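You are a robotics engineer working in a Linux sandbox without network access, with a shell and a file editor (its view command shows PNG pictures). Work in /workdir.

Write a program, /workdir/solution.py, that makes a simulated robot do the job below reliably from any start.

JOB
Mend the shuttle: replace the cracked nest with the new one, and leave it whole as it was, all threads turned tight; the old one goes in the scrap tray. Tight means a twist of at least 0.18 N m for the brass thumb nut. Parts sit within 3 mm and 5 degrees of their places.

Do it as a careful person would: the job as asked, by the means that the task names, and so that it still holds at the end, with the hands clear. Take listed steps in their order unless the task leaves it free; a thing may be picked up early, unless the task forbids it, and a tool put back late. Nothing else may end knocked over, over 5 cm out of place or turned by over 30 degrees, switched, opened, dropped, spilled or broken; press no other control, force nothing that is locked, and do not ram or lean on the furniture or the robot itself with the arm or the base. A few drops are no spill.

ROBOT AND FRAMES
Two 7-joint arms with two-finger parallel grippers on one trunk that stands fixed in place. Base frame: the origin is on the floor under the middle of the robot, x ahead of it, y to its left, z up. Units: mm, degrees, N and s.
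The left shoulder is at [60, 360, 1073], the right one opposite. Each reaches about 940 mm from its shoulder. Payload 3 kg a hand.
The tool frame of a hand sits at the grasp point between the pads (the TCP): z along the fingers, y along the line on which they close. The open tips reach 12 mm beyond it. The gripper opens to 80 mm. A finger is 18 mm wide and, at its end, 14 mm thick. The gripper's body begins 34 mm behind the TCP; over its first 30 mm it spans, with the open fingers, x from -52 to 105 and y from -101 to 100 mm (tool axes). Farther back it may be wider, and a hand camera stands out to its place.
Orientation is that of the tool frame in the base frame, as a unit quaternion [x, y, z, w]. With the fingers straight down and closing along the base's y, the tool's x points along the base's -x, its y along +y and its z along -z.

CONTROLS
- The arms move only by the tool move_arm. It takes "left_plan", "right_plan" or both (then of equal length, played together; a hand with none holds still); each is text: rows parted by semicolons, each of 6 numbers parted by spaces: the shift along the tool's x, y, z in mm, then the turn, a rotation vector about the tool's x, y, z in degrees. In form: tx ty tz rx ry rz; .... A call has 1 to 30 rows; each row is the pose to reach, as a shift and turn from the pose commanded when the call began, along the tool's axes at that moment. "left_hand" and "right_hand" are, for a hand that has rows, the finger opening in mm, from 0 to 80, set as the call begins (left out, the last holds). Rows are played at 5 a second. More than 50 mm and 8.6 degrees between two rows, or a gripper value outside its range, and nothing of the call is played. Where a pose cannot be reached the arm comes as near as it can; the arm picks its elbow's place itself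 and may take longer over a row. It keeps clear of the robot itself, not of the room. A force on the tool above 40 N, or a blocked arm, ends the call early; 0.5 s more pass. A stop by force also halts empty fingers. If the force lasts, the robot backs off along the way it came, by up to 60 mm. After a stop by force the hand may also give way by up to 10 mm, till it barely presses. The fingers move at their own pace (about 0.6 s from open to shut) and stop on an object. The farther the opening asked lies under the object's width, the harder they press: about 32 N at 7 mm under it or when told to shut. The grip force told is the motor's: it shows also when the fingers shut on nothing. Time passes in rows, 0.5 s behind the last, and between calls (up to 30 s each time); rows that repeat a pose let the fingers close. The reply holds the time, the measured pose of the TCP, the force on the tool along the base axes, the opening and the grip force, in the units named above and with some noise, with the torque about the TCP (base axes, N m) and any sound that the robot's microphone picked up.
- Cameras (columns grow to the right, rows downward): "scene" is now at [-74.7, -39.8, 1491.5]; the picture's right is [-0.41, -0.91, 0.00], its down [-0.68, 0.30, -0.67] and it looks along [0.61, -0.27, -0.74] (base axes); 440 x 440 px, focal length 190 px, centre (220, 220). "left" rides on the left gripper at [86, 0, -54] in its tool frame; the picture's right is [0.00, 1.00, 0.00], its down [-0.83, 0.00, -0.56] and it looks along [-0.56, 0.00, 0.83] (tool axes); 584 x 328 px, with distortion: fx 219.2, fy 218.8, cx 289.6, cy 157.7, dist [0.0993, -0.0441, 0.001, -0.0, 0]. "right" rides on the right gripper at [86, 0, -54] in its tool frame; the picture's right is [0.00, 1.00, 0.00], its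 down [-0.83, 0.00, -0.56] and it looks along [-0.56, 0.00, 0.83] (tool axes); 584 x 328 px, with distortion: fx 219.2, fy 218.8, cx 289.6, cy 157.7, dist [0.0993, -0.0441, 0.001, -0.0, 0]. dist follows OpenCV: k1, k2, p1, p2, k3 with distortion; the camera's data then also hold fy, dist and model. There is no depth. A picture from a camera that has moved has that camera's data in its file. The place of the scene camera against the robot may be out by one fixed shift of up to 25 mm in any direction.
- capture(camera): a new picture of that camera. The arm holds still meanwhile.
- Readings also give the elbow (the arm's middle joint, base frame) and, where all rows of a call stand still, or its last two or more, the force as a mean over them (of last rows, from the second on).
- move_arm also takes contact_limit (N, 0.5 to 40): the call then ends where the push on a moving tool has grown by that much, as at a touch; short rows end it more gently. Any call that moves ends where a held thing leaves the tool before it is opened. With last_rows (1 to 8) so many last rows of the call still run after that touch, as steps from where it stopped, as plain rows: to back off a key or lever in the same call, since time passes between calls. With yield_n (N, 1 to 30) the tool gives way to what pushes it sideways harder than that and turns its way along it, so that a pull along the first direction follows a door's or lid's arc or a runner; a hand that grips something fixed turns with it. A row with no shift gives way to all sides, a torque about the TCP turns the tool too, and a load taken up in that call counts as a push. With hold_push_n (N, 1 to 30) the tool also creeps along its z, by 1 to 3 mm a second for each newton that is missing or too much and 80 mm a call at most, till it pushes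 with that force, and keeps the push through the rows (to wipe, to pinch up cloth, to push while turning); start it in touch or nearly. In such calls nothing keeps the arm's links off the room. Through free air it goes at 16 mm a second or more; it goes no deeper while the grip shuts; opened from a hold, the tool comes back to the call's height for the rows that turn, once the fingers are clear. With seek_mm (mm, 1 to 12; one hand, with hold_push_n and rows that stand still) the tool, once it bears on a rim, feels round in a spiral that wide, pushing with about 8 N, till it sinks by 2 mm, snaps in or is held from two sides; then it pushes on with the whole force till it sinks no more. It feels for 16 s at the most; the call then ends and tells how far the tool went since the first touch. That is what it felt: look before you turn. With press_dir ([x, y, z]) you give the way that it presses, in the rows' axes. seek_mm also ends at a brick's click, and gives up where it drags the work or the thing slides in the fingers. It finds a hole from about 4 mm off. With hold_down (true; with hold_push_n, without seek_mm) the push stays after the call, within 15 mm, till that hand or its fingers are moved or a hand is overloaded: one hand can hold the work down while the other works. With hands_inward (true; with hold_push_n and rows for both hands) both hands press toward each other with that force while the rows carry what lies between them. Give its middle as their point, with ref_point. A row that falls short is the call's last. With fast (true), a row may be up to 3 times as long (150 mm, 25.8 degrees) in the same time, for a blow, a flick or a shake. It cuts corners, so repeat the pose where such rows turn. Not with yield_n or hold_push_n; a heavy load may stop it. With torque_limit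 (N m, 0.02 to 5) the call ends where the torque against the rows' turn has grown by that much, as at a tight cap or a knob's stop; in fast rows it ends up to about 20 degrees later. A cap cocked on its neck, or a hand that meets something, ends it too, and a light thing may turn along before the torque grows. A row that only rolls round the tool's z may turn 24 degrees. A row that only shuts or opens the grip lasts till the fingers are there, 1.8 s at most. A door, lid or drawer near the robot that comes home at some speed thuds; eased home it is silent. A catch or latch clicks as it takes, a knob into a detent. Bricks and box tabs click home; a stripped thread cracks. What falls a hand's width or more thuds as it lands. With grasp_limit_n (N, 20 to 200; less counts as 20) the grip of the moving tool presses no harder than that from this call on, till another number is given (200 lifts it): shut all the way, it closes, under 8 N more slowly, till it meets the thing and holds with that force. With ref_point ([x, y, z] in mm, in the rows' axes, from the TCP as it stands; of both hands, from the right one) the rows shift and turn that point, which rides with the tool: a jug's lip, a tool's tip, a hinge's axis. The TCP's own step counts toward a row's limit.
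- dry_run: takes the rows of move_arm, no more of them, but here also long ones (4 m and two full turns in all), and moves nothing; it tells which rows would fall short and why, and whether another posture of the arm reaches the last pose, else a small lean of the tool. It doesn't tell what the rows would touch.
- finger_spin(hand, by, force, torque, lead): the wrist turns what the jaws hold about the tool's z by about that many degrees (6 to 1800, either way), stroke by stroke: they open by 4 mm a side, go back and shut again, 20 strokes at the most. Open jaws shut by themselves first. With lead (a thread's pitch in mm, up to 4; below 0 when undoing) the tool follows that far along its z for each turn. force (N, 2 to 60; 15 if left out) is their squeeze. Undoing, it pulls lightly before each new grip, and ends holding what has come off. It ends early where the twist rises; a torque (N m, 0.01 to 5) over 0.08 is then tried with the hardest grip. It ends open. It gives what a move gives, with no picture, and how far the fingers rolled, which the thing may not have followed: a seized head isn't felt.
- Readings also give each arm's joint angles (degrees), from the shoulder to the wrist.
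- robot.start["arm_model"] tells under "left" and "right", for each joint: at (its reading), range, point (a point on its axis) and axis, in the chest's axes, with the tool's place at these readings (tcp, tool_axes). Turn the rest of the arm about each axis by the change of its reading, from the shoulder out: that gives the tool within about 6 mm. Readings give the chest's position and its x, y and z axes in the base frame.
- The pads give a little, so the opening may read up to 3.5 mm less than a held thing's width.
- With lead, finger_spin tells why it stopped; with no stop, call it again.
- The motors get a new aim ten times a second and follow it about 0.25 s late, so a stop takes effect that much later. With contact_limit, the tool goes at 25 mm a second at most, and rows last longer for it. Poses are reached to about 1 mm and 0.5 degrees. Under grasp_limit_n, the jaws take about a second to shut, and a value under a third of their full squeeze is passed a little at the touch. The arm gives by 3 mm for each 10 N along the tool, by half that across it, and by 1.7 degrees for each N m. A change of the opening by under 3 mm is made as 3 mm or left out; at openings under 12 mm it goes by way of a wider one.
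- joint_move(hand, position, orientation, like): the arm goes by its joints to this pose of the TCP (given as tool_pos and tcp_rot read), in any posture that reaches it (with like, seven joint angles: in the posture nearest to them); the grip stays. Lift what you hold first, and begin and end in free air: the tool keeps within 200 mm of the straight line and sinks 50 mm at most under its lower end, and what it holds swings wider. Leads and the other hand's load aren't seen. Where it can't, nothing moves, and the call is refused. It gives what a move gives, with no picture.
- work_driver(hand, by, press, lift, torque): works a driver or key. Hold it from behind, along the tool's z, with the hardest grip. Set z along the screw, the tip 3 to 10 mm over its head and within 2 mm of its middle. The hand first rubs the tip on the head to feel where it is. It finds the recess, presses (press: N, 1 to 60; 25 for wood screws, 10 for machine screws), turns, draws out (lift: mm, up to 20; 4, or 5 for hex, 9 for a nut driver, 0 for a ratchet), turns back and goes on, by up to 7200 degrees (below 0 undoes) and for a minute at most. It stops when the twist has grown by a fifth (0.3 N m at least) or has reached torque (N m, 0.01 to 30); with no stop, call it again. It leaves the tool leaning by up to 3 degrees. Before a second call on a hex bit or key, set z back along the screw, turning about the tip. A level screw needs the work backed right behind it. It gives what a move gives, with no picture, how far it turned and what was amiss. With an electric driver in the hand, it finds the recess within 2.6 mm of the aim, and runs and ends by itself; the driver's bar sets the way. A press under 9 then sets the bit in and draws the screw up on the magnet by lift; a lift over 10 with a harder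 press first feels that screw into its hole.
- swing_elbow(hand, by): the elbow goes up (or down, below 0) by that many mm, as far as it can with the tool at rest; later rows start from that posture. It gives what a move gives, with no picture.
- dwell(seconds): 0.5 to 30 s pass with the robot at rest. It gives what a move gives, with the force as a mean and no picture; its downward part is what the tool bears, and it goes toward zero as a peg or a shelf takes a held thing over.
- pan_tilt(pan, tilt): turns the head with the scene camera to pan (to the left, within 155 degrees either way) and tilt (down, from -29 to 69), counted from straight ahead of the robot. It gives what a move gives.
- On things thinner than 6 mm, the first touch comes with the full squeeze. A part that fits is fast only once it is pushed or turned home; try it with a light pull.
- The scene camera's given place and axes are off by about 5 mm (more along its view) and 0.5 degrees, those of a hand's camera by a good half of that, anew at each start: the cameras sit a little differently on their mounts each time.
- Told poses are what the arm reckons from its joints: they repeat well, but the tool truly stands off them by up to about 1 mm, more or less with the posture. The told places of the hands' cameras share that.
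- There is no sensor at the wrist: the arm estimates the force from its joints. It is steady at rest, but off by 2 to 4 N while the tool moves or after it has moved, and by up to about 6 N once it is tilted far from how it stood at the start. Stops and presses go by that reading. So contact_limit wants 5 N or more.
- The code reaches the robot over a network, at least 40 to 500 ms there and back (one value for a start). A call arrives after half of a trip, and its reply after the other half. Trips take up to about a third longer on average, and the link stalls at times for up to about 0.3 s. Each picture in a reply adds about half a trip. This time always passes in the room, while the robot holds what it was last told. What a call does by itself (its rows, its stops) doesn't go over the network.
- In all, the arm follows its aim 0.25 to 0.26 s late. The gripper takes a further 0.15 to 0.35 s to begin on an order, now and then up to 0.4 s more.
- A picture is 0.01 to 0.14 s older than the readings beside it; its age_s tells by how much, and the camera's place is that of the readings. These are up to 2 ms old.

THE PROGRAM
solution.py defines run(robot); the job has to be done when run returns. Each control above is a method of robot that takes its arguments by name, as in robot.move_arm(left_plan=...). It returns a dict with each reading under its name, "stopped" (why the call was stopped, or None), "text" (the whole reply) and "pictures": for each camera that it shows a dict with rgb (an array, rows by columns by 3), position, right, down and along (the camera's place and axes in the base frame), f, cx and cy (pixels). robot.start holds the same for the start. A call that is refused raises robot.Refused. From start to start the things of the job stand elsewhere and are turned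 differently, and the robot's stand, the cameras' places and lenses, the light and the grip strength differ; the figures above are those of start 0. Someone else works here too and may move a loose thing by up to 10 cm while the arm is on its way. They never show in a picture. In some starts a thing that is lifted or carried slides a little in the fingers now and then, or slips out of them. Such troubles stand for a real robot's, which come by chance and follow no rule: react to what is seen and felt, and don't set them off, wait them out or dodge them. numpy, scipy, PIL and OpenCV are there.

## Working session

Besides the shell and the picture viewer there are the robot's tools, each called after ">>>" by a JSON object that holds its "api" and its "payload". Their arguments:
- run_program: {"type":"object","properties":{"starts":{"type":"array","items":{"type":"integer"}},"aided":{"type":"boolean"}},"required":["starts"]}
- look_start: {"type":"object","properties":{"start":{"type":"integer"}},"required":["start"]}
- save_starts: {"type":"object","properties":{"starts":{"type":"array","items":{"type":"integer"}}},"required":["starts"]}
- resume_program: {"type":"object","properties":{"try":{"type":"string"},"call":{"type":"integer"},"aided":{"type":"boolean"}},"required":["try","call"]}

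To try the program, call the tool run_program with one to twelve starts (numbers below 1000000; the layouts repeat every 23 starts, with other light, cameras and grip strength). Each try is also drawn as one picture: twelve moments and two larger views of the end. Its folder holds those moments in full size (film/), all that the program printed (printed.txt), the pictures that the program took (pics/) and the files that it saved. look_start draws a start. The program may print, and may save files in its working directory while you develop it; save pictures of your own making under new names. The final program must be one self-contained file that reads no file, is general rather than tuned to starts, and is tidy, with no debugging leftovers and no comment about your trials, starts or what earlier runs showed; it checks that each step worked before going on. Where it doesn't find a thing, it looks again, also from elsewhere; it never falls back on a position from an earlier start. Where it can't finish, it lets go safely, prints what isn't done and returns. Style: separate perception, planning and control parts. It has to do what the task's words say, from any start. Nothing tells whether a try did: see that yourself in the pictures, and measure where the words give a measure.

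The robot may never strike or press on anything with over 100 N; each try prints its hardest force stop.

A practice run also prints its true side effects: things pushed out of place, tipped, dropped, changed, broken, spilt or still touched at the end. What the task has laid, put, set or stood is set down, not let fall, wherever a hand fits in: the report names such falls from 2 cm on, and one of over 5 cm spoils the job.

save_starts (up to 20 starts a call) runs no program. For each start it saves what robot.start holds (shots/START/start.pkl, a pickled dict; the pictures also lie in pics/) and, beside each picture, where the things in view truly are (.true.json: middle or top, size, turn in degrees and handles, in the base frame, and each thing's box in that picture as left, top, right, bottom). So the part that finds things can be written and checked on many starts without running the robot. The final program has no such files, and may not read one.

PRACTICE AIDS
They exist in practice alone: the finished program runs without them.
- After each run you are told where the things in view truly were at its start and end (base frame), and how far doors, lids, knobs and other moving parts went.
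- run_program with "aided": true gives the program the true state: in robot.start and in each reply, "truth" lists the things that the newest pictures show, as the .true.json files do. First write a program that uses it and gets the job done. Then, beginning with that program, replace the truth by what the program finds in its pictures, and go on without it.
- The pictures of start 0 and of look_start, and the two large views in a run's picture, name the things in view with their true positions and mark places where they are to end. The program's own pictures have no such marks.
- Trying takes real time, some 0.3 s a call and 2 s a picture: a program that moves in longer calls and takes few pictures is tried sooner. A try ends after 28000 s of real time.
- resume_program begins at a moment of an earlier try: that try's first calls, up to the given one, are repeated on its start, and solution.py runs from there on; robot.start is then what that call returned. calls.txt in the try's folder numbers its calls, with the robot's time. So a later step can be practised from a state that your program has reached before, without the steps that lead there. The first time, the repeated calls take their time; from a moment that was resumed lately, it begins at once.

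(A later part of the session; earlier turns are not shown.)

```bash
cd /workdir; wc -l dev/src/*.py; cat dev/src/60_plan.py
```

```text
    7 dev/src/00_head.py
  243 dev/src/10_geometry.py
   94 dev/src/20_shapes.py
  186 dev/src/30_view.py
  221 dev/src/40_find.py
   86 dev/src/45_room.py
  154 dev/src/50_scene.py
  427 dev/src/60_plan.py
   90 dev/src/70_arm.py
  552 dev/src/80_job.py
 2060 total


# =============================================================================
# Planning: the arm's postures
# =============================================================================

class Chain:
    """The joints of an arm. The third one swings the elbow, and names the posture."""

    ELBOW, WRIST = 3, 4

    def __init__(self, start, side):
        model, chest = start['arm_model'][side], frame(start['chest position'], start['chest axes'])
        self.readings, self.ranges = np.array(model['at'], float), np.array(model['range'], float)
        self.points = carry(chest, model['point'])
        self.axes = np.array([chest[:3, :3] @ axis / np.linalg.norm(axis) for axis in model['axis']])
        self.tool = chest @ frame(model['tcp'], model['tool_axes'])
        self.shoulder = self.points[1]

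    def forward(self, joints):
        """The tool's pose, and a point and the axis of each joint."""
        pose, points, axes = np.eye(4), [], []
        for point, axis, angle in zip(self.points, self.axes, joints - self.readings):
            points.append(carry(pose, point))
            axes.append(pose[:3, :3] @ axis)
            pose = pose @ nudge([*point, *axis * angle]) @ shift(*-point)
        return pose @ self.tool, np.array(points), np.array(axes)

    def solve(self, joints, goal, swing=None):
        """The joints that reach a pose with the least change, or with the given swing; None if out of reach."""
        joints = np.array(joints, float)
        if swing is not None:
            joints[2] = swing
        for _ in range(20):
            tool, points, axes = self.forward(joints)
            miss = np.r_[(goal - tool)[:3, 3] / 300, cv2.Rodrigues(goal[:3, :3] @ tool[:3, :3].T)[0][:, 0]]
            if np.linalg.norm(miss) < 1e-4:
                return joints
            slopes = np.vstack([np.cross(axes, tool[:3, 3] - points).T / 300, axes.T])
            slopes[:, 2] *= swing is None
            step = slopes.T @ np.linalg.solve(slopes @ slopes.T + 1e-4 * np.eye(6), miss)
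            joints += np.degrees(step) * min(1.0, 0.4 / np.abs(step).max())
        return None

    def usual(self, goal):
        """Joints with the elbow up from which to solve for a pose."""
        bearing = heading(goal[:3, 3] - self.shoulder)
        return np.array([bearing, 45, 0, 90, 0, 45, bearing - tool_angles(goal)[0]])

    def elbow_room(self, joints, room):
        """By how many mm the elbow and the wrist keep their distance from the room."""
        return (room.gap(self.forward(joints)[1][[self.ELBOW, self.WRIST]]) - (150, 85)).min()

    def spare(self, joints, room):
        """By about how many mm a posture keeps its distance from the room and from the joints' ends."""
        if joints is None:
            return -np.inf
        lows, highs = self.ranges.T
        ends = np.r_[joints - lows - 6, highs - 6 - joints, joints[3] - 41, 60 - abs(joints[2])]
        return min(self.elbow_room(joints, room), 5 * ends.min())

    def reaches(self, goal, room, give=0.0):
        swing = 0.17 * tool_angles(goal)[0] - 20
        joints = self.solve(self.usual(goal), goal, swing)
        return joints is not None and any(self.spare(self.solve(joints, goal, swing + more), room) > -give
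                                          for more in (0, -15, 15, -30))

    def stretches_to(self, goal):
        """Whether the arm gets to a pose at all before its elbow is straight."""
        joints = self.solve(self.usual(goal), goal, 0.0)
        return joints is not None and joints[3] > 36

    def posture_for(self, joints, start, path, room):
        """A better posture in which to begin a path; None if the present one will do."""
        def least_spare(posture):
            least = 0.0
            for pose in path:
                posture = None if posture is None else self.solve(posture, pose)
                least = min(least, self.spare(posture, room))
            return least

        best, best_spare = None, least_spare(joints) + 3
        for change in (-12, 12, -24, 24, -36, 36):
            if best_spare >= 0:
                break
            other = self.solve(joints, start, joints[2] + change)
            if self.spare(other, room) >= min(0.0, self.spare(joints, room)) and least_spare(other) > best_spare:
                best, best_spare = other, least_spare(other)
        return best

    def clear_part(self, joints, path, room):
        """As much of a path as can be gone from a posture before the arm comes too close to the room."""
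        least = min(-12.0, self.elbow_room(joints, room) - 1)
        for count, pose in enumerate(path):
            reached = self.solve(joints, pose)
            joints = joints if reached is None else reached
            if self.elbow_room(joints, room) < least:
                return path[:count]
        return path


# =============================================================================
# Planning: grasps, places and routes
# =============================================================================

Grip = collections.namedtuple('Grip', 'pose closing width rises')
Grasp = collections.namedtuple('Grasp', 'tool hold opening width margin')

PLAY = 12.0             # how much wider than a part the fingers open to let it go
RISE = 3.0              # how far above a part's middle the TCP holds it
STROKE = (-100, 120)    # the widest turn of the hand on a nut


class Planner:
    """Chooses tool poses that the arm reaches and at which the hand is clear.

    Goals are functions that list, for a part's shape and its pose in the hand,
    the tool poses at which it could be let go, the best first.
    """

    MARGINS = (12.0, 5.0)
    FINGER_MARGIN = 2.2

    def __init__(self, chain, scene):
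        self.chain, self.scene = chain, scene
        self.failed = []                                    # tool poses at which a grasp did not work
        self.poor_holds = collections.defaultdict(list)     # by part, holds that fell short of a goal after all

    @property
    def give(self):
        """Limits give a little once a part is in the hand, since it never sits there quite as planned."""
        return 2.0 if self.scene.held else 0.0

    @staticmethod
    @functools.lru_cache
    def finger_points(opening):
        return np.vstack([carry(finger.pose, FINGER.surface) for finger in fingers_at(opening)])

    def gap(self, points, without=None):
        """The least distance of the points from the bench and the things on it."""
        bench = self.scene.room.bench
        low = points[points[:, 2] < bench + 125]
        return min(points[:, 2].min() - bench,
                   *(thing.gap(low).min(initial=np.inf) for thing in self.scene.things(without)))

    def clear(self, tool, opening, margin, without=None):
        for body, least in ((PALM.corners, margin), (self.finger_points(opening), self.FINGER_MARGIN),
                            (PALM.surface, margin)):
            points = carry(tool, body)
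            if self.scene.room.gap(points).min() + self.give < margin or self.gap(points, without) + self.give < least:
                return False
        return True

    def handy(self, tool):
        yaw, lean, roll = tool_angles(tool)
        return max(-126 - yaw, yaw - 216, -50 - lean, lean - 55, abs(roll) - 30) <= 1.5 * self.give

    def fits(self, tool, opening, margin, without=None):
        return (self.handy(tool) and self.clear(tool, opening, margin, without)
                and self.chain.reaches(tool, self.scene.room, 4 * self.give))

    # ----- grasps

    @staticmethod
    def grips(thing):
        """The ways to close on a part, for each of the poses in which it looks alike."""
        if thing.shape is NUT:
            axis = thing.pose[:3, 2]
            across = np.cross(axis, [1, 0, 0] if abs(axis[2]) > 0.95 else [0, 0, 1])
            across /= np.linalg.norm(across)
            first = frame(thing.at, [np.cross(across, axis), across, axis])
            poses = [first @ turn('z', spin) for spin in range(0, 360, 15)]
            return [Grip(pose, pose[:3, 1], NUT_WIDTH, (RISE, 4.5, 6, 9, 11.5)) for pose in poses]
        poses, rises = [thing.pose, thing.pose @ turn('z', 180)], (RISE, 6, 9, 12, 15, 19, 23)
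        grips = ([Grip(pose, pose[:3, 1], NEST_WIDTH, rises) for pose in poses]
                 + [Grip(thing.pose, side * thing.pose[:3, 2], 2 * NEST_DROP, rises) for side in (1, -1)])
        if np.abs(thing.pose[2, 1:3]).min() > 0.15:    # it leans, and may be taken by two edges
            level = turn('z', heading(thing.pose[:, 0]))[:3, 1]
            grips += [Grip(thing.pose, side * level, thing.extent(level), (RISE, 5.5, 8)) for side in (1, -1)]
        return grips

    def grasps(self, thing, yaw_now):
        """All grasps of a part, the plainest first. A twisted one turns the part as the fingers shut."""
        long = thing.shape is NEST
        choices = []
        offsets = (0, -12, 12, -24, 24, -36, 36, -45, 45) if long else [0]
        places = [(grip, carry(grip.pose, [offset, 0, 0]) + [0, 0, rise], abs(offset) / 8 + rise / 2)
                  for grip in self.grips(thing) if abs(grip.closing[2]) < 0.45
                  for rise in grip.rises for offset in offsets]
        for ((pose, closing, width, _), at, cost), lean, twist, cramped in itertools.product(
                [place for place in places if not long or thing.gap(place[1]) < 3.5],
                (0, 10, -10, 20, -20, -30, 30, 40, -40, 48, -48),
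                (0, 14, -14, 28, -28, 42, -42) if long else [0],
                (False, True)):
            yaw = wrist_yaw(heading(closing) - 90 + twist)
            cost += (abs(lean) / 8 + abs(twist) / 3 + 3 * cramped + 20 * abs(closing[2])
                     + abs(yaw - yaw_now) / 150 + max(0, abs(yaw - 10) - 100) / 15)
            choices.append((cost, pose, closing, width, at, lean, twist, cramped))
        for _, pose, closing, width, at, lean, twist, cramped in sorted(choices, key=lambda choice: choice[0]):
            square = tool_pose(at, heading(closing) - 90, 0, -np.degrees(np.arcsin(closing[2]))) @ turn('y', lean)
            across = width / np.cos(np.radians(twist)) + 18 * np.tan(np.radians(abs(twist)))
            yield Grasp(spun(square, twist, at), inverse(square) @ pose,
                        min(round(across + (10 if cramped else 17)), OPEN), width, self.MARGINS[cramped])

    def grasp(self, name, goals, yaw_now):
        """The plainest grasp of a part from which it can be brought to a goal; None if there is none."""
        last_resort = None
        for grasp in self.grasps(self.scene.parts[name], yaw_now):
            if (any(alike(grasp.tool, tool) for tool in self.failed)
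                    or not any(map(self.handy, goals(KINDS[name].shape, grasp.hold)))
                    or not self.fits(grasp.tool, grasp.opening, grasp.margin)):
                continue
            if self.can_shut(name, grasp) and self.release(name, grasp.hold, grasp.width, goals) is not None:
                if not any(alike(grasp.hold, hold) for hold in self.poor_holds[name]):
                    return grasp
                last_resort = last_resort or grasp
        return last_resort

    def can_shut(self, name, grasp):
        """Whether the fingers would catch nothing but the part, and a twisted nest would have room to turn."""
        thing, turned = self.scene.parts[name], grasp.tool @ grasp.hold
        if any(self.gap(carry(grasp.tool, self.finger_points(opening)), name) < 0
               for opening in range(round(grasp.width), round(grasp.opening), 4)):
            return False
        body = carry(turned, thing.shape.surface)
        return (thing.shape is NUT or abs(turned[:3, 0] @ thing.pose[:3, 0]) > 0.99
                or self.scene.room.gap(body + [0, 0, 30]).min() >= 0 and self.gap(body, name) >= -2)

    def release(self, name, hold, width, goals):
        """The best tool pose at which to let go a part that is held so; None if there is none.

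        The hand feels its way down to it, so the fingertips may touch a little before the part does.
        """
        return next((tool for margin in self.MARGINS for tool in goals(KINDS[name].shape, hold)
                     if self.fits(above(tool, 4), round(width + PLAY), margin, name)), None)

    def lanes(self, name):
        """Directions and lengths by which a part could be pushed to have more room round it, the best first."""
        thing, lanes = self.scene.parts[name], []
        body, foot = carry(thing.pose, thing.shape.surface), np.r_[thing.at[:2], self.scene.room.bench]

        def roominess(point):
            """For the fingers low down and for the palm higher up, less what is too far out for the arm."""
            too_far = max(0.0, np.linalg.norm((point - self.chain.shoulder)[:2]) - 800)
            return np.minimum(self.spare_round(name, point + [[0, 0, 0], [0, 0, 32]]), (25, 70)).sum() - 2 * too_far

        for angle in heading(thing.pose[:, 0]) + np.arange(0, 360, 15 if name in NUTS else 90):
            way = turn('z', angle)[:3, 0]
            for length in range(10, 131, 10):
                if self.gap(body + way * length, name) < -3 or self.scene.room.gap(body + way * length).min() < 0:
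                    break
                gain = roominess(foot + way * length) - roominess(foot)
                if gain > 15:
                    lanes.append((length / 5 - gain, angle, length))
        return [lane[1:] for lane in sorted(lanes)]

    def push(self, name):
        """The first and the last pose of a push with shut fingers along a lane; None if there is none."""
        thing = self.scene.parts[name]
        body = carry(thing.pose, thing.shape.surface)

        @functools.cache
        def starts(angle, margin):
            ahead = body @ turn('z', angle)[:3, 0]
            rear = body[ahead < ahead.min() + 4].mean(0)
            yaws = sorted((wrist_yaw(angle + quarter) for quarter in (0, 90, 180, 270)), key=abs)
            heights = np.arange(thing.highest() + 9, rear[2], -4)[::-1]
            behind = [rear + carry(turn('z', angle), [-back, aside, 0])
                      for aside in ((0,) if name in NUTS else (0, -4, 4)) for back in (14, 19, 24)]
            tools = (tool_pose([x, y, z], yaw, lean)
                     for lean, z, (x, y, _), yaw in itertools.product((0, -20, 20, -35, 35), heights, behind, yaws))
            return [tool for tool in tools if self.fits(tool, 0, margin)]

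        for margin, (angle, length) in itertools.product((self.MARGINS[-1], self.FINGER_MARGIN), self.lanes(name)):
            for start in starts(angle, margin):
                end = shift(*turn('z', angle)[:3, 0] * (length + 5)) @ start
                if (self.fits(end, 0, margin, name)
                        and all(self.clear(tool, 0, margin, name) for tool in glide(start, end, 8))):
                    return start, end
        return None

    # ----- goals

    @staticmethod
    def askew(shape, hold):
        """Whether a nest is held by two edges and not by two faces."""
        return shape is NEST and np.abs(hold[1, :3]).max() < 0.99

    def spare_round(self, name, points):
        """How much bare mat would be left round a part at each of these points."""
        gaps = [thing.gap(points + [0, 0, 6]) for thing in self.scene.things(name)]
        radius = np.linalg.norm(KINDS[name].shape.corners[:, :2], axis=1).max()
        return np.min([self.scene.room.bare_radius(points), *gaps], axis=0) - radius

    def spots(self, name, near):
        """A few bare places on the mat for a part, each with room for the hand."""
        room = self.scene.room
        points = room.grid[::3, ::3, 0].reshape(-1, 3)
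        spare = self.spare_round(name, points)
        shortfalls = [50 - spare, 140 - room.wall_gap(points), 140 - room.gap(points + [0, 0, 60]),
                      np.linalg.norm((points - self.chain.shoulder)[:, :2], axis=1) - 720]
        cost = np.linalg.norm(points - near, axis=1) + 6 * np.maximum(0, shortfalls).sum(0)
        chosen = []
        for point in points[np.argsort(cost)][spare[np.argsort(cost)] > 8]:
            if len(chosen) < 5 and all(np.linalg.norm(point - other) > 40 for other in chosen):
                chosen.append(point)
        return chosen

    def on_bench(self, name, near, upright=True):
        """Goals on the bare mat: upright, or else tipped with the top toward the robot, to be righted from there."""
        slack = (0, 6, -6, 12, -12, 20, -20) if name in NUTS else (0, 4, -4, 8, -8)
        tips = slack if upright else [side * 90 + more for more in slack for side in (1, -1)]
        spots, yaw_now = self.spots(name, near[:3, 3]), tool_angles(near)[0]

        def awkwardness(tool, hold):
            return abs(tool_angles(tool)[0] - yaw_now) if upright else (tool @ hold)[0, 2]

        def goals(shape, hold):
            for tip in () if self.askew(shape, hold) else tips:
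                tool = above(turn('y', tip) @ inverse(hold), -Thing(shape, turn('y', tip)).lowest())
                tool = turn('z', -tool_angles(tool)[0]) @ tool
                if self.handy(tool) and carry(tool, PALM.corners)[:, 2].min() > 0:
                    tools = sorted((turn('z', yaw) @ tool for yaw in [yaw_now, *range(-90, 181, 30)]),
                                   key=lambda turned: awkwardness(turned, hold))
                    yield from (shift(*spot) @ turned for spot in spots if self.spare_round(name, spot[None])[0] > 5
                                for turned in tools[:None if upright else 5])
        return goals

    def anyhow(self, name, near):
        """Goals on the bare mat for a part however it is held; it tips onto a side when it is let go."""
        spots, yaw_now = self.spots(name, near[:3, 3]), tool_angles(near)[0]

        def goals(shape, hold):
            for lean, spot, yaw in itertools.product((0, 20, -20, 40), spots, (yaw_now, 0, 60, -60)):
                tool = tool_pose(spot, yaw, lean)
                yield above(tool, spot[2] - Thing(shape, tool @ hold).lowest())
        return goals

    def in_tray(self, shape, hold):
        """Goals for a nest flat on the tray's floor."""
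        tray = self.scene.parts['tray'].pose @ shift(z=TRAY_FLOOR)
        for rest in OLD_KIND.rests[:4]:
            if (rest @ inverse(hold))[2, 2] < -0.6 and not self.askew(shape, hold):
                tools = [tray @ shift(x) @ turn('z', end + skew) @ rest @ inverse(hold)
                         for x, skew in ((0, 0), (-13, 0), (13, 0), (0, 15), (0, -15)) for end in (0, 180)]
                yield from sorted(tools, key=lambda tool: abs(tool_angles(tool)[0] - 10) > 95)

    def on_studs(self, shape, hold):
        """Goals for a nest on the shuttle; it has to be held squarely and near its middle to be pushed home."""
        if abs(hold[0, 3]) < 16 + self.give and hold[2, 2] < 0.01 * self.give - 0.92 and abs(hold[1, 0]) < 0.025:
            tools = [self.scene.seat('new nest') @ turn('z', end) @ inverse(hold) for end in (0, 180)]
            yield from sorted(tools, key=lambda tool: abs(tool_angles(tool)[0] - 10))

    def on_thread(self, name):
        """Goals for a nut, held straight, at the beginning of its stud's thread and of a stroke."""
        yaw = self.stroke(name)[1]

        def goals(shape, hold):
            if abs(hold[0, 3]) < 3.5 and -1 < hold[2, 3] < 8 and hold[2, 2] < -0.99:
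                place = self.scene.seat(name)[:3, 3] + [0, 0, THREAD]
                yield shift(*place) @ turn('z', yaw - tool_angles(inverse(hold))[0]) @ inverse(hold)
        return goals

    def stroke(self, name):
        """The widest range of yaw in which the hand can turn a nut."""
        place = self.scene.seat(name)[:3, 3] + [0, 0, RISE + 1]
        runs = itertools.groupby(range(STROKE[0], STROKE[1] + 1, 10), lambda yaw: self.clear(
            tool_pose(place, yaw), NUT_WIDTH + PLAY, self.MARGINS[-1], name))
        yaws = max((list(run) for clear, run in runs if clear), key=len, default=[0])
        if yaws[-1] - yaws[0] < 40:
            raise Trouble(f'there is no room to turn the {name}')
        return yaws[0], yaws[-1]

    def viewpoints(self, place, height):
        """Tool poses at a height over the bench from which the camera looks at a place, each from another side."""
        for yaws in ((0, 15, -15), (55, 40, 70), (-55, -40, -70), (105, 120, 90), (-100, -90), (165, 150, 180)):
            for lean, yaw in itertools.product((0, -15, 15, 30), yaws):
                tool = tool_pose((0, 0, self.scene.room.bench + height), yaw, lean)
                eye = tool @ CAMERA_SEAT
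                aim = eye[:3, 3] + eye[:3, 2] * (place[2] - eye[2, 3]) / eye[2, 2]
                tool = shift(*place - aim) @ tool
                if self.fits(tool, OPEN, self.MARGINS[0]):
                    yield tool
                    break

    # ----- routes

    def route(self, start, goal, opening):
        """The corners of a clear way between two tool poses: up, across and down; None if there is none."""
        scene, room = self.scene, self.scene.room
        body = [PALM.surface, self.finger_points(round(opening))]
        if scene.held:
            body.append(carry(scene.hold, KINDS[scene.held].shape.surface))
        body = np.vstack(body)

        def raised(tool, level):
            return above(tool, max(0.0, room.bench + level - carry(tool, body)[:, 2].min()))

        def drawn_in(tool, from_wall, reach):
            """The tool at least so far from the wall, and at most so far out from the shoulder."""
            tool = shift(*room.wall[:3] * max(0.0, from_wall - room.wall_gap(tool[:3, 3]))) @ tool
            out = (tool[:3, 3] - self.chain.shoulder)[:2]
            return shift(*out * min(0.0, reach / np.linalg.norm(out) - 1)) @ tool

        def clear(tool):
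            points = carry(tool, body)
            return room.gap(points).min() >= room_margin and self.gap(points) >= leeway

        def ways(level, limits):
            """Turning on the way, or only at its end, or only at its beginning."""
            first, last = raised(start, level), raised(goal, level)
            a, b = drawn_in(first, *limits), drawn_in(last, *limits)
            across = shift(*(b - a)[:3, 3])
            for middle in ([], [raised(across @ a, level)], [raised(inverse(across) @ b, level)]):
                yield [first, a, *middle, b, last]

        leeway = 22 if scene.held and scene.held not in NUTS else 5    # a nest may tip in the fingers
        room_margin = min(11.0, *(room.wall_gap(carry(tool, body)).min() for tool in (start, goal))) - 1
        choices = [(level + detour, level, limits) for level in range(72 if scene.missing else 48, 260, 12)
                   for detour, limits in ((0, (0, np.inf)), (30, (150, np.inf)), (120, (150, 600)), (200, (300, 600)))]
        for _, level, limits in sorted(choices):
            for corners in ways(level, limits):
                legs = [leg for leg in itertools.pairwise(corners) if not np.allclose(*leg)]
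                if (all(clear(tool) for leg in legs for tool in glide(*leg, 10, 5))
                        and all(self.chain.stretches_to(tool) for leg in legs for tool in glide(*leg, 45, 12))):
                    return corners + [goal]
        return None
```

```bash
cd /workdir; cat dev/src/70_arm.py; cat dev/src/00_head.py
```

```text
# =============================================================================
# Control: one arm
# =============================================================================

class Arm:
    """Moves an arm through poses in the base frame; `aim` is the pose that it was last told to hold."""

    ROWS = 20

    def __init__(self, robot, side):
        self.robot, self.side, self.reply = robot, side, robot.start
        self.aim = self.pose
        self.camera_offsets = []

    def read(self, name):
        return np.array(self.reply[f'{self.side}_{name}'], float)

    @property
    def pose(self):
        return frame(self.read('tool_pos'), Rotation.from_quat(self.read('tcp_rot')).as_matrix().T)

    @property
    def yaw(self):
        return tool_angles(self.aim)[0]

    @property
    def width(self):
        return float(self.read('width'))

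    def _call(self, control, **arguments):
        try:
            self.reply = getattr(self.robot, control)(**arguments)
        except self.robot.Refused as refusal:
            raise Trouble(f'{control} was refused: {refusal}') from refusal
        return self.reply['stopped']

    def _send(self, rows, opening, limits):
        """Play rows in one call, and work out where that leaves the aim; gives why the call stopped, if it did."""
        arguments = {f'{self.side}_plan': '; '.join(' '.join(f'{value:.3f}' for value in row) for row in rows)}
        if opening is not None:
            arguments[f'{self.side}_hand'] = float(opening)
        told = self.aim @ nudge(rows[-1])
        stopped = self._call('move_arm', **arguments, **limits)
        miss = self._row(told, self.pose)
        if stopped or 'hold_push_n' in limits:
            self.aim = self.pose
            return stopped
        strayed = np.linalg.norm(miss[:3]) > 5 or np.linalg.norm(miss[3:]) > 4
        self.aim = self.pose if strayed or 'out of reach' in self.reply['text'] else told @ nudge(0.4 * miss)
        if strayed:
            raise Trouble('the arm fell short of its aim')
        return None

    @staticmethod
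    def _row(start, pose):
        step = inverse(start) @ pose
        return np.r_[step[:3, 3], Rotation.from_matrix(step[:3, :3]).as_rotvec(degrees=True)]

    def play(self, poses, opening=None, **limits):
        """Move through the poses; gives why the arm stopped early, or None."""
        for first in range(0, len(poses), self.ROWS):
            stopped = self._send([self._row(self.aim, pose) for pose in poses[first:first + self.ROWS]],
                                 None if first else opening, limits)
            if stopped:
                return stopped
        return None

    def roll(self, degrees, pace=24.0, lead=0.0, opening=None, **limits):
        """Roll about the tool's z, clockwise seen from behind, going forward by the lead for each turn."""
        count = max(1, int(np.ceil(abs(degrees) / pace)))
        angles = np.linspace(0, degrees, count + 1)[opening is None:]
        return self._send([np.array([0, 0, lead * angle / 360, 0, 0, angle]) for angle in angles], opening, limits)

    def set_fingers(self, opening):
        return self._send([np.zeros(6)], opening, {})

    def change_posture(self, joints):
        stopped = self._call('joint_move', hand=self.side, position=self.aim[:3, 3].tolist(), like=joints.tolist(),
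                             orientation=Rotation.from_matrix(self.aim[:3, :3]).as_quat().tolist())
        if stopped:
            self.aim = self.pose
        return stopped

    def view(self, camera):
        picture = self.robot.capture(camera=self.side)['pictures'][self.side]
        tool = frame(picture['position'], [picture[axis] for axis in ('right', 'down', 'along')]) @ inverse(CAMERA_SEAT)
        self.camera_offsets.append(self.pose[:3, 3] - tool[:3, 3])
        return View(picture, shift(*np.mean(self.camera_offsets, axis=0)) @ tool, self.width, camera)
"""Mends the shuttle: takes off the thumb nuts, scraps the cracked nest, fits the new one and tightens the nuts.

The right arm does the work and sees with its hand camera. Perception fits known
shapes to edges and colours and keeps a map of the scene; planning chooses grasps,
places and routes that are clear; control takes the steps and checks each of them.
"""
```

```bash
cd /workdir; cat dev/src/80_job.py
```

```text
# =============================================================================
# Control: looking, picking up and setting down
# =============================================================================

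HOVER = 55.0

# Tool poses from the arm's shoulder that overlook the bench, and where the idle hand waits.
LOOKOUTS = [tool_pose((580, 190, -70)), tool_pose((580, -10, -70)), tool_pose((680, 90, -120), lean=10),
            tool_pose((520, 330, -40), 25), tool_pose((460, 40, 0), lean=10)]
WAITING = tool_pose((420, -60, -23))

# Places, counted from the shuttle, that are looked at in turn for a missing part.
SEARCH_ROUND = [(-60, 0), (-60, -160), (-40, 200), (100, -90), (100, 120)]


class Worker:
    """The right arm, with what it knows of the scene. Each skill checks its outcome and raises Trouble."""

    def __init__(self, robot):
        self.arm, self.chain = Arm(robot, 'right'), Chain(robot.start, 'right')
        self.scene = Scene()
        self.planner = Planner(self.chain, self.scene)

    # ----- moving

    def checked(self, stopped, touch_expected=False):
        """Pass on why a call stopped, unless the held part is gone or the arm met something unforeseen."""
        name = self.scene.held
        if name and (self.arm.width < 8 or 'left the tool' in (stopped or '')):
            self.scene.lose(name, self.arm.pose[:3, 3])
            raise Trouble(f'the {name} slipped out of the fingers')
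        if stopped and not touch_expected:
            raise Trouble(stopped)
        return stopped

    def move(self, poses, opening=None, **limits):
        self.checked(self.arm.play(poses, opening, **limits))

    def feel(self, poses, force):
        """Move till something bears with this force; gives whether it did."""
        return bool(self.checked(self.arm.play(poses, contact_limit=force), touch_expected=True))

    def travel(self, goal, opening=None, then=()):
        """Go to a pose by a clear route, in a posture that also suits the poses that follow."""
        self.loosen()
        corners = self.planner.route(self.arm.aim, goal, max(self.arm.width, opening or 0))
        if corners is None:
            raise Trouble('there is no clear way for the hand')
        path = []
        for a, b in itertools.pairwise(corners):
            if not np.allclose(a, b):
                path += [a] + glide(a, b, 22 if self.scene.held else 45)
        if distance(self.arm.aim, corners[0]) > 2:
            self.move(glide(self.arm.aim, corners[0], 22))
        self.follow(path[1:] + [goal], opening, then)

    def follow(self, path, opening, then):
        """Go along a path, and swing the elbow wherever the rest of it calls for that."""
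        arm, room = self.arm, self.scene.room
        while path:
            posture = self.chain.posture_for(arm.read('joint angles'), arm.aim, [*path, *then], room)
            if posture is not None:
                self.checked(arm.change_posture(posture))
            part = self.chain.clear_part(arm.read('joint angles'), path, room)
            if not part:
                raise Trouble('the arm would come too close to the wall')
            self.move(part, opening)
            path = path[len(part):]

    def line_up(self, tool, opening=None):
        """Bring the tool exactly to a pose close by."""
        for _ in range(4):
            self.move(glide(self.arm.aim, tool), opening)
            if alike(self.arm.pose, tool, 0.4, 0.5):
                return

    def rise(self, height):
        start = self.arm.pose
        self.move(glide(start, above(start, height)), contact_limit=15)

    def loosen(self):
        """Open the fingers a little if they press on something that is not to be carried."""
        if not self.scene.held and self.arm.read('grasp_force') > 5:
            self.checked(self.arm.set_fingers(min(self.arm.width + PLAY, OPEN)))

    def shut(self, width, tool=None):
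        """Close the fingers, at a pose close by if one is given, on something of this width."""
        self.move([self.arm.aim if tool is None else tool] * 2, 0)
        for _ in range(3):
            if self.arm.read('grasp_force') < 12 or self.arm.width > width + 2:
                self.checked(self.arm.set_fingers(0))
        if not min(width, NUT_WIDTH) - 4 < self.arm.width < width + 2:
            raise Trouble(f'the fingers shut to {self.arm.width:.0f} mm, not on something of {width:.0f} mm')

    # ----- looking

    def glance(self):
        view = self.arm.view(self.scene.camera)
        self.scene.observe(view)
        return view

    def look(self):
        """Take a picture; no part may go missing in it."""
        missing = set(self.scene.missing)
        view = self.glance()
        for name in self.scene.missing.keys() - missing:
            raise Trouble(f'the {name} is not where it was')
        return view

    def survey(self):
        """Find the shuttle from above the bench, then measure it and map the room from closer by."""
        scene, views, seated = self.scene, [], False
        for lookout in LOOKOUTS:
            self.move(glide(self.arm.aim, shift(*self.chain.shoulder) @ lookout), OPEN)
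            views.append(self.arm.view(scene.camera))
            if len(views) >= 2 and not seated:
                seated = seat_camera(views[-2:], scene.camera)
            if len(views) >= 3 and (shuttle := find_shuttle(views[-3:], AS_FOUND.values())) is not None:
                break
        else:
            raise Trouble('the shuttle cannot be found')
        for offset, yaw in (((0, 0, 130), 0), ((-20, 10, 150), 60)):
            self.move(glide(self.arm.aim, tool_pose(shuttle[:3, 3] + offset, yaw)))
            views.append(self.arm.view(scene.camera))
        scene.set_up(views, shuttle)
        while scene.missing:
            views.append(self.hunt(next(iter(scene.missing))))
        scene.map_room(views)

    def hunt(self, name):
        """Look for a missing part, first where it was last seen and then all over the mat; gives the last view."""
        scene, examined = self.scene, []
        places = [(scene.missing[name], 150, 2)] + [(scene.shuttle.at + (x, y, 0), 200, 3) for x, y in SEARCH_ROUND]
        for place, height, sides in places:
            for tool in itertools.islice(self.planner.viewpoints(place, height), sides):
                self.travel(tool, None if scene.held else OPEN)
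                view = self.glance()
                if name not in scene.missing:
                    return view
                search = scene.search(name, [view])
                hint, grade = best_of([search.anywhere(), search.anywhere(free=True)])
                if grade > POSSIBLE and sum(np.linalg.norm(hint.at - other) < 30 for other in examined) < 2:
                    examined.append(hint.at)
                    if self.examine(name, hint.at):
                        return view
        raise Trouble(f'the {name} cannot be found')

    def examine(self, name, place):
        """Look closely from several sides at what may be a missing part; gives whether it is."""
        views = []
        for tool in itertools.islice(self.planner.viewpoints(place, 100 if name in NUTS else 130), 3):
            self.travel(tool)
            views.append(self.glance())
            if name not in self.scene.missing:
                return True
        return bool(views) and self.scene.identify(name, views, place)

    # ----- picking up

    def ways_to_bench(self, name):
        planner, near = self.planner, self.arm.aim
        return [planner.on_bench(name, near), planner.on_bench(name, near, upright=False), planner.anyhow(name, near)]

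    def fetch(self, name, goals):
        """Get a part into the hand so that it can reach a goal, if need be by setting it down elsewhere first."""
        for _ in range(5):
            if not self.scene.held:
                self.pick_up(name, goals)
            if self.planner.release(name, self.scene.hold, self.arm.width, goals) is not None:
                return
            self.set_aside()
        raise Trouble(f'the {name} cannot be taken the right way')

    def pick_up(self, name, goals=None):
        scene = self.scene
        choices = ([goals] if goals else []) + self.ways_to_bench(name)
        for attempt in range(5):
            grasp = next(filter(None, (self.planner.grasp(name, choice, self.arm.yaw) for choice in choices)), None)
            if grasp is None:
                self.push_free(name)
                continue
            hover = above(grasp.tool, HOVER)
            if attempt and alike(hover, self.arm.aim, 15, 20):
                break
            self.travel(hover, grasp.opening, [grasp.tool])
            self.look()
        else:
            raise Trouble(f'the {name} does not stay in its place')

        self.move(glide(self.arm.aim, hover), grasp.opening)
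        try:
            self.close_on(name, grasp)
        except Trouble:
            self.planner.failed.append(grasp.tool)
            raise
        self.rise(HOVER)
        self.look()

    def close_on(self, name, grasp):
        """Go down round a part and shut the fingers on it."""
        scene, expected = self.scene, self.scene.parts[name]
        if self.feel(glide(above(grasp.tool, HOVER), grasp.tool), 8):
            raise Trouble(f'the hand met something on its way down to the {name}')
        self.look()
        if distance(scene.parts[name].pose, expected.pose) > 4:
            raise Trouble(f'the {name} has moved')
        self.shut(grasp.width)
        closing = grasp.tool[:3, 1]
        if self.arm.width < Thing(expected.shape, squared(grasp.tool @ grasp.hold, closing)).extent(closing) - 5:
            scene.lose(name, expected.at)
            raise Trouble(f'the {name} turned over as the fingers shut')
        scene.take(name, grasp.hold)

    def push_free(self, name):
        """Push a part that the fingers cannot get round to where there is more room, and find it there."""
        push = self.planner.push(name)
        if push is None:
            self.scene.lose(name, self.scene.parts[name].at)
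            raise Trouble(f'there seems to be no room to grasp the {name}')
        start, end = push
        self.travel(above(start, HOVER), 0, push)
        self.look()
        self.move(glide(self.arm.aim, start), contact_limit=8)
        self.scene.lose(name, (self.scene.parts[name].pose + end - start)[:3, 3])
        self.feel(glide(start, end), 15)
        self.move(glide(self.arm.aim, start, 4)[:1])
        self.rise(HOVER)
        self.hunt(name)

    # ----- setting down

    def carry_over(self, goals, height, then=lambda tool: [tool]):
        """Bring the held part over a goal and see how it sits in the fingers; gives the tool pose for letting go."""
        name, first_hold = self.scene.held, self.scene.hold
        for attempt in range(5):
            tool = self.planner.release(name, self.scene.hold, self.arm.width, goals)
            if tool is None:
                self.planner.poor_holds[name].append(first_hold)
                raise Trouble(f'the {name} cannot be set down as it is held')
            hover = above(tool, height)
            if attempt and alike(hover, self.arm.aim, 4, 4):
                return tool
            self.travel(hover, then=then(tool))
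            self.look()
        raise Trouble(f'the {name} does not stay still in the fingers')

    def touch_down(self, tool):
        """Lower the held part to about this pose till it bears; gives how far above the pose that was."""
        gentle = [above(tool, z) for z in np.arange(6, -17, -1.5) if tool[2, 3] + z < self.arm.aim[2, 3]]
        if not self.feel(glide(self.arm.aim, gentle[0]) + gentle[1:], 6):
            raise Trouble(f'nothing bears the {self.scene.held}')
        return self.arm.pose[2, 3] - tool[2, 3]

    def let_go(self, tool, mounted=False):
        self.scene.put(tool @ self.scene.hold, mounted)
        self.loosen()
        self.rise(HOVER)

    def set_down(self, goals, container=None):
        tool = self.carry_over(goals, 48)
        self.move(glide(self.arm.aim, above(tool, 48)))
        if self.touch_down(tool) > 10:
            if container:
                self.scene.lose(container, tool[:3, 3])
            raise Trouble(f'something is under the {self.scene.held}')
        self.let_go(tool)
        self.look()

    def set_aside(self):
        """Set the held part down on the mat, upright if the hold allows it."""
        name = self.scene.held
        for goals in self.ways_to_bench(name):
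            if self.planner.release(name, self.scene.hold, self.arm.width, goals) is not None:
                return self.set_down(goals)
        return self.lay_down()

    def lay_down(self):
        """Lower the held part straight down onto whatever is there, and let it go."""
        start, name = self.arm.aim, self.scene.held
        depth = start[2, 3] - self.scene.room.bench
        self.feel([above(start, -z) for z in np.arange(2, depth, 2)], 6)
        self.let_go(self.arm.pose)
        self.scene.lose(name, start[:3, 3])

    def back_off(self):
        """After trouble: let go of whatever is fast, and rise clear of the things on the bench."""
        scene, start = self.scene, self.arm.pose
        height = scene.room.bench + 80 - start[2, 3]
        if scene.held and height > 0 and self.feel([above(start, z) for z in np.arange(2, height + 2, 2)], 12):
            name = scene.held
            scene.put(self.arm.pose @ scene.hold, mounted=name in NUTS)
            if name not in NUTS or apart(scene.parts[name].pose, scene.seat(name)) > 5:
                scene.lose(name, start[:3, 3])
        self.loosen()
        if not scene.held and height > 0:
            self.rise(height)


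# =============================================================================
# Control: the job
# =============================================================================

TIGHT = 0.18    # N m
TRIES = 8


class Mending(Worker):
    """Takes the steps that the state of the scene calls for, so that one that fails is simply taken again."""

    def __init__(self, robot):
        super().__init__(robot)
        self.tight = set()
        self.inspected = False

    # ----- nuts

    def reach_nut(self, name, yaw, sweep):
        """Bring the open fingers round a nut on its stud; gives the place for the TCP."""
        def place():
            return self.scene.parts[name].at + [0, 0, RISE + 0.3]

        if np.linalg.norm(self.arm.aim[:3, 3] - place()) > 8:
            self.travel(tool_pose(place() + [0, 0, 40], yaw), NUT_WIDTH + PLAY + 5,
                        glide(tool_pose(place(), yaw), tool_pose(place(), yaw + sweep)))
            self.gauge(name, self.look())
            self.line_up(tool_pose(place() + [0, 0, 40], yaw))
            self.move([tool_pose(place(), yaw)], contact_limit=8)
        return place()

    def gauge(self, name, view):
        """How far a part on the studs is above its seat, as a view shows it."""
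        height = self.scene.gauge(name, view)
        if height is None:
            self.scene.lose(name, self.scene.seat(name)[:3, 3])
            raise Trouble(f'the {name} is not on the shuttle')
        return height

    def turn_nut(self, name, place, start, end, **manner):
        """Grip a nut anew at one yaw and turn it to another; `place` follows it. Gives whether it held back."""
        if abs(self.arm.yaw - start) > 2 or self.arm.read('grasp_force') > 5:
            self.checked(self.arm.roll(self.arm.yaw - start, opening=NUT_WIDTH + PLAY))
        self.shut(NUT_WIDTH, tool_pose(place, start))
        self.centre(place)
        stopped = self.checked(self.arm.roll(start - end, lead=PITCH, **manner), 'torque_limit' in manner)
        self.centre(place)
        place[2] = self.scene.screw(name, start - self.arm.yaw) + RISE + 0.3
        return bool(stopped)

    def centre(self, place):
        """The jaws pull the hand onto the nut's axis along the line on which they close."""
        closing = self.arm.pose[:2, 1]
        place[:2] += closing * ((self.arm.pose[:2, 3] - place[:2]) @ closing)

    @staticmethod
    def strokes(sweep):
        """More strokes of this many degrees than the whole thread needs."""
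        return int((THREAD + 3) / PITCH * 360 / sweep)

    def comes_free(self):
        """Pull lightly at the held nut."""
        start = self.arm.pose
        fast = self.feel([above(start, z) for z in range(1, 9)], 6)
        if fast:
            self.move([start])
        return not fast

    def unscrew(self, name):
        scene = self.scene
        low, high = self.planner.stroke(name)
        place = self.reach_nut(name, low, high - low)
        for _ in range(self.strokes(high - low)):
            self.turn_nut(name, place, low, high)
            nut = scene.parts[name].pose
            if nut[2, 3] - scene.seat(name)[2, 3] > THREAD - 1.5:
                scene.take(name, shift(z=RISE) @ turn('y', 180))
                if self.comes_free():
                    self.rise(10)
                    self.look()
                    return self.set_aside()
                scene.put(nut, mounted=True)
        raise Trouble(f'the {name} does not come off')

    def park(self, name):
        if not self.scene.held:
            self.pick_up(name)
        self.set_aside()

    def start_thread(self, name):
        scene, goals = self.scene, self.planner.on_thread(name)
        low, high = self.planner.stroke(name)

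        def stroke(tool):
            return [spun(tool, -angle, (tool @ scene.hold)[:3, 3]) for angle in range(8, high - low + 1, 8)]

        self.fetch(name, goals)
        for attempt in range(3):
            tool = self.carry_over(goals, 12, stroke)
            self.line_up(above(tool, 10))
            self.touch_down(tool)
            if attempt:
                self.seek()
            self.move(stroke(self.arm.aim), hold_push_n=5)
            if not self.comes_free():
                scene.put(above(scene.seat(name), THREAD), mounted=True)
                scene.screw(name, high - low)
                return
        raise Trouble(f'the {name} does not take the thread')

    def seek(self):
        """Feel round for the studs' holes."""
        self.checked(self.arm.play([self.arm.aim] * 2, hold_push_n=8, seek_mm=4), touch_expected=True)

    def tighten(self, name):
        scene = self.scene
        low, high = self.planner.stroke(name)
        place = self.reach_nut(name, high, low - high)
        for _ in range(self.strokes(high - low)):
            held_back = self.turn_nut(name, place, high, low, torque_limit=0.3)
            down = scene.parts[name].at[2] - scene.seat(name)[2, 3] < 0.1
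            if (held_back or down) and self.nip_up(name, place, low, high):
                break
        else:
            raise Trouble(f'the {name} does not get tight')
        self.loosen()
        self.rise(45)
        if self.gauge(name, self.glance()) > 2:
            raise Trouble(f'the {name} is tight but not down on the nest')
        self.tight.add(name)

    def nip_up(self, name, place, low, high):
        """Turn a nut on till the pads slide on it, then try it slowly; gives whether it twice bore the twist asked."""
        start = min(high, (low + high) / 2 + 48)
        for _ in range(2):
            self.turn_nut(name, place, start, max(low, start - 96), torque_limit=3 * TIGHT)
            if not self.turn_nut(name, place, start, start - 12, pace=1.5, torque_limit=1.15 * TIGHT):
                return False
        return True

    # ----- nests

    def scrap(self, name):
        self.fetch(name, self.planner.in_tray)
        self.set_down(self.planner.in_tray, container='tray')
        if not self.scene.in_tray(name):
            raise Trouble(f'the {name} is not in the tray')

    def fit(self, name):
        self.fetch(name, self.planner.on_studs)
        for height in (26, 8):
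            tool = self.carry_over(self.planner.on_studs, STUD_TOP - PLATE_TOP + height)
        self.line_up(above(tool, STUD_TOP - PLATE_TOP + 6))
        if self.touch_down(tool) > 2.5:
            self.seek()
            if self.touch_down(above(self.arm.aim, tool[2, 3] - self.arm.aim[2, 3])) > 2.5:
                raise Trouble(f'the {name} does not go down over the studs')
        self.let_go(tool, mounted=True)
        if self.gauge(name, self.glance()) > 2:
            self.scene.lose(name, tool[:3, 3])
            raise Trouble(f'the {name} is not down on the plate')

    # ----- the whole

    def inspect(self, _):
        """A last look at the tray and at the shuttle."""
        for place, height in ((self.scene.parts['tray'].at, 150), (self.scene.seat('new nest')[:3, 3], 120)):
            for tool in itertools.islice(self.planner.viewpoints(place, height), 1):
                self.travel(tool, OPEN)
            view = self.look()
        for name in ('new nest', *NUTS):
            if self.gauge(name, view) > 2:
                self.tight.discard(name)
        self.inspected = True

    def due_steps(self):
        """The steps that can be taken now, each with the part that it is about, the most pressing first."""
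        scene = self.scene
        nuts = sorted((nut for nut in NUTS if nut not in scene.missing), key=lambda nut: nut != scene.held)
        yield from ((self.hunt, name) for name in scene.missing)
        if 'new nest' not in scene.mounted:
            for nut in nuts:
                if nut in scene.mounted:
                    yield self.unscrew, nut
                elif nut == scene.held or scene.in_the_way(nut):
                    yield self.park, nut
            if scene.mounted & set(NUTS):
                return
        if not scene.in_tray('old nest') and not {'old nest', 'tray'} & set(scene.missing):
            yield self.scrap, 'old nest'
        if 'new nest' in scene.mounted:
            yield from ((self.tighten if nut in scene.mounted else self.start_thread, nut)
                        for nut in sorted(nuts, key=lambda nut: nut not in scene.mounted) if nut not in self.tight)
        elif 'old nest' not in scene.mounted and 'new nest' not in scene.missing:
            yield self.fit, 'new nest'
        if not self.inspected and not self.undone():
            yield self.inspect, None

    def work(self):
        """Take the due steps; one that keeps failing waits till another one has worked."""
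        self.survey()
        failures = collections.Counter()
        for _ in range(100):
            steps = [due for due in self.due_steps() if failures[due] < TRIES]
            if not steps:
                return
            (step, name), reply = steps[0], self.arm.reply
            try:
                regrip = failures[step, name] in range(2, TRIES, 2)
                if self.scene.held and step != self.hunt and (self.scene.held != name or regrip):
                    self.set_aside()
                step(name)
                if step != self.hunt:
                    failures.clear()
            except Trouble as trouble:
                print(f'Trouble: {trouble}')
                idle = self.arm.reply is reply and not self.scene.held
                failures[step, name] += TRIES // 2 if idle or step == self.hunt else 1
                with contextlib.suppress(Trouble):
                    self.back_off()

    def withdraw(self):
        """Set down what is still held, and take the hand away."""
        if self.scene.room:
            for put_away in (self.set_aside, self.set_aside, self.lay_down):
                with contextlib.suppress(Trouble):
                    self.back_off()
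                    if self.scene.held:
                        put_away()
            self.travel(shift(*self.chain.shoulder) @ LOOKOUTS[0], OPEN)

    def undone(self):
        done = {'the old nest is not in the scrap tray': self.scene.in_tray('old nest'),
                'the new nest is not on the shuttle': 'new nest' in self.scene.mounted,
                **{f'the {nut} is not tight on the new nest': nut in self.tight for nut in NUTS}}
        return [text for text, is_done in done.items() if not is_done]


def clear_left_arm(robot):
    arm = Arm(robot, 'left')
    arm.play(glide(arm.aim, shift(*Chain(robot.start, 'left').shoulder) @ WAITING))


def run(robot):
    job = Mending(robot)
    for stage in (functools.partial(clear_left_arm, robot), job.work, job.withdraw):
        try:
            stage()
        except Exception as trouble:    # whatever went wrong, the hand still has to let go and withdraw
            print(f'Stopped: {trouble}')
    undone = job.undone()
    print('Not done: ' + '; '.join(undone) if undone else 'The shuttle is mended.')
```

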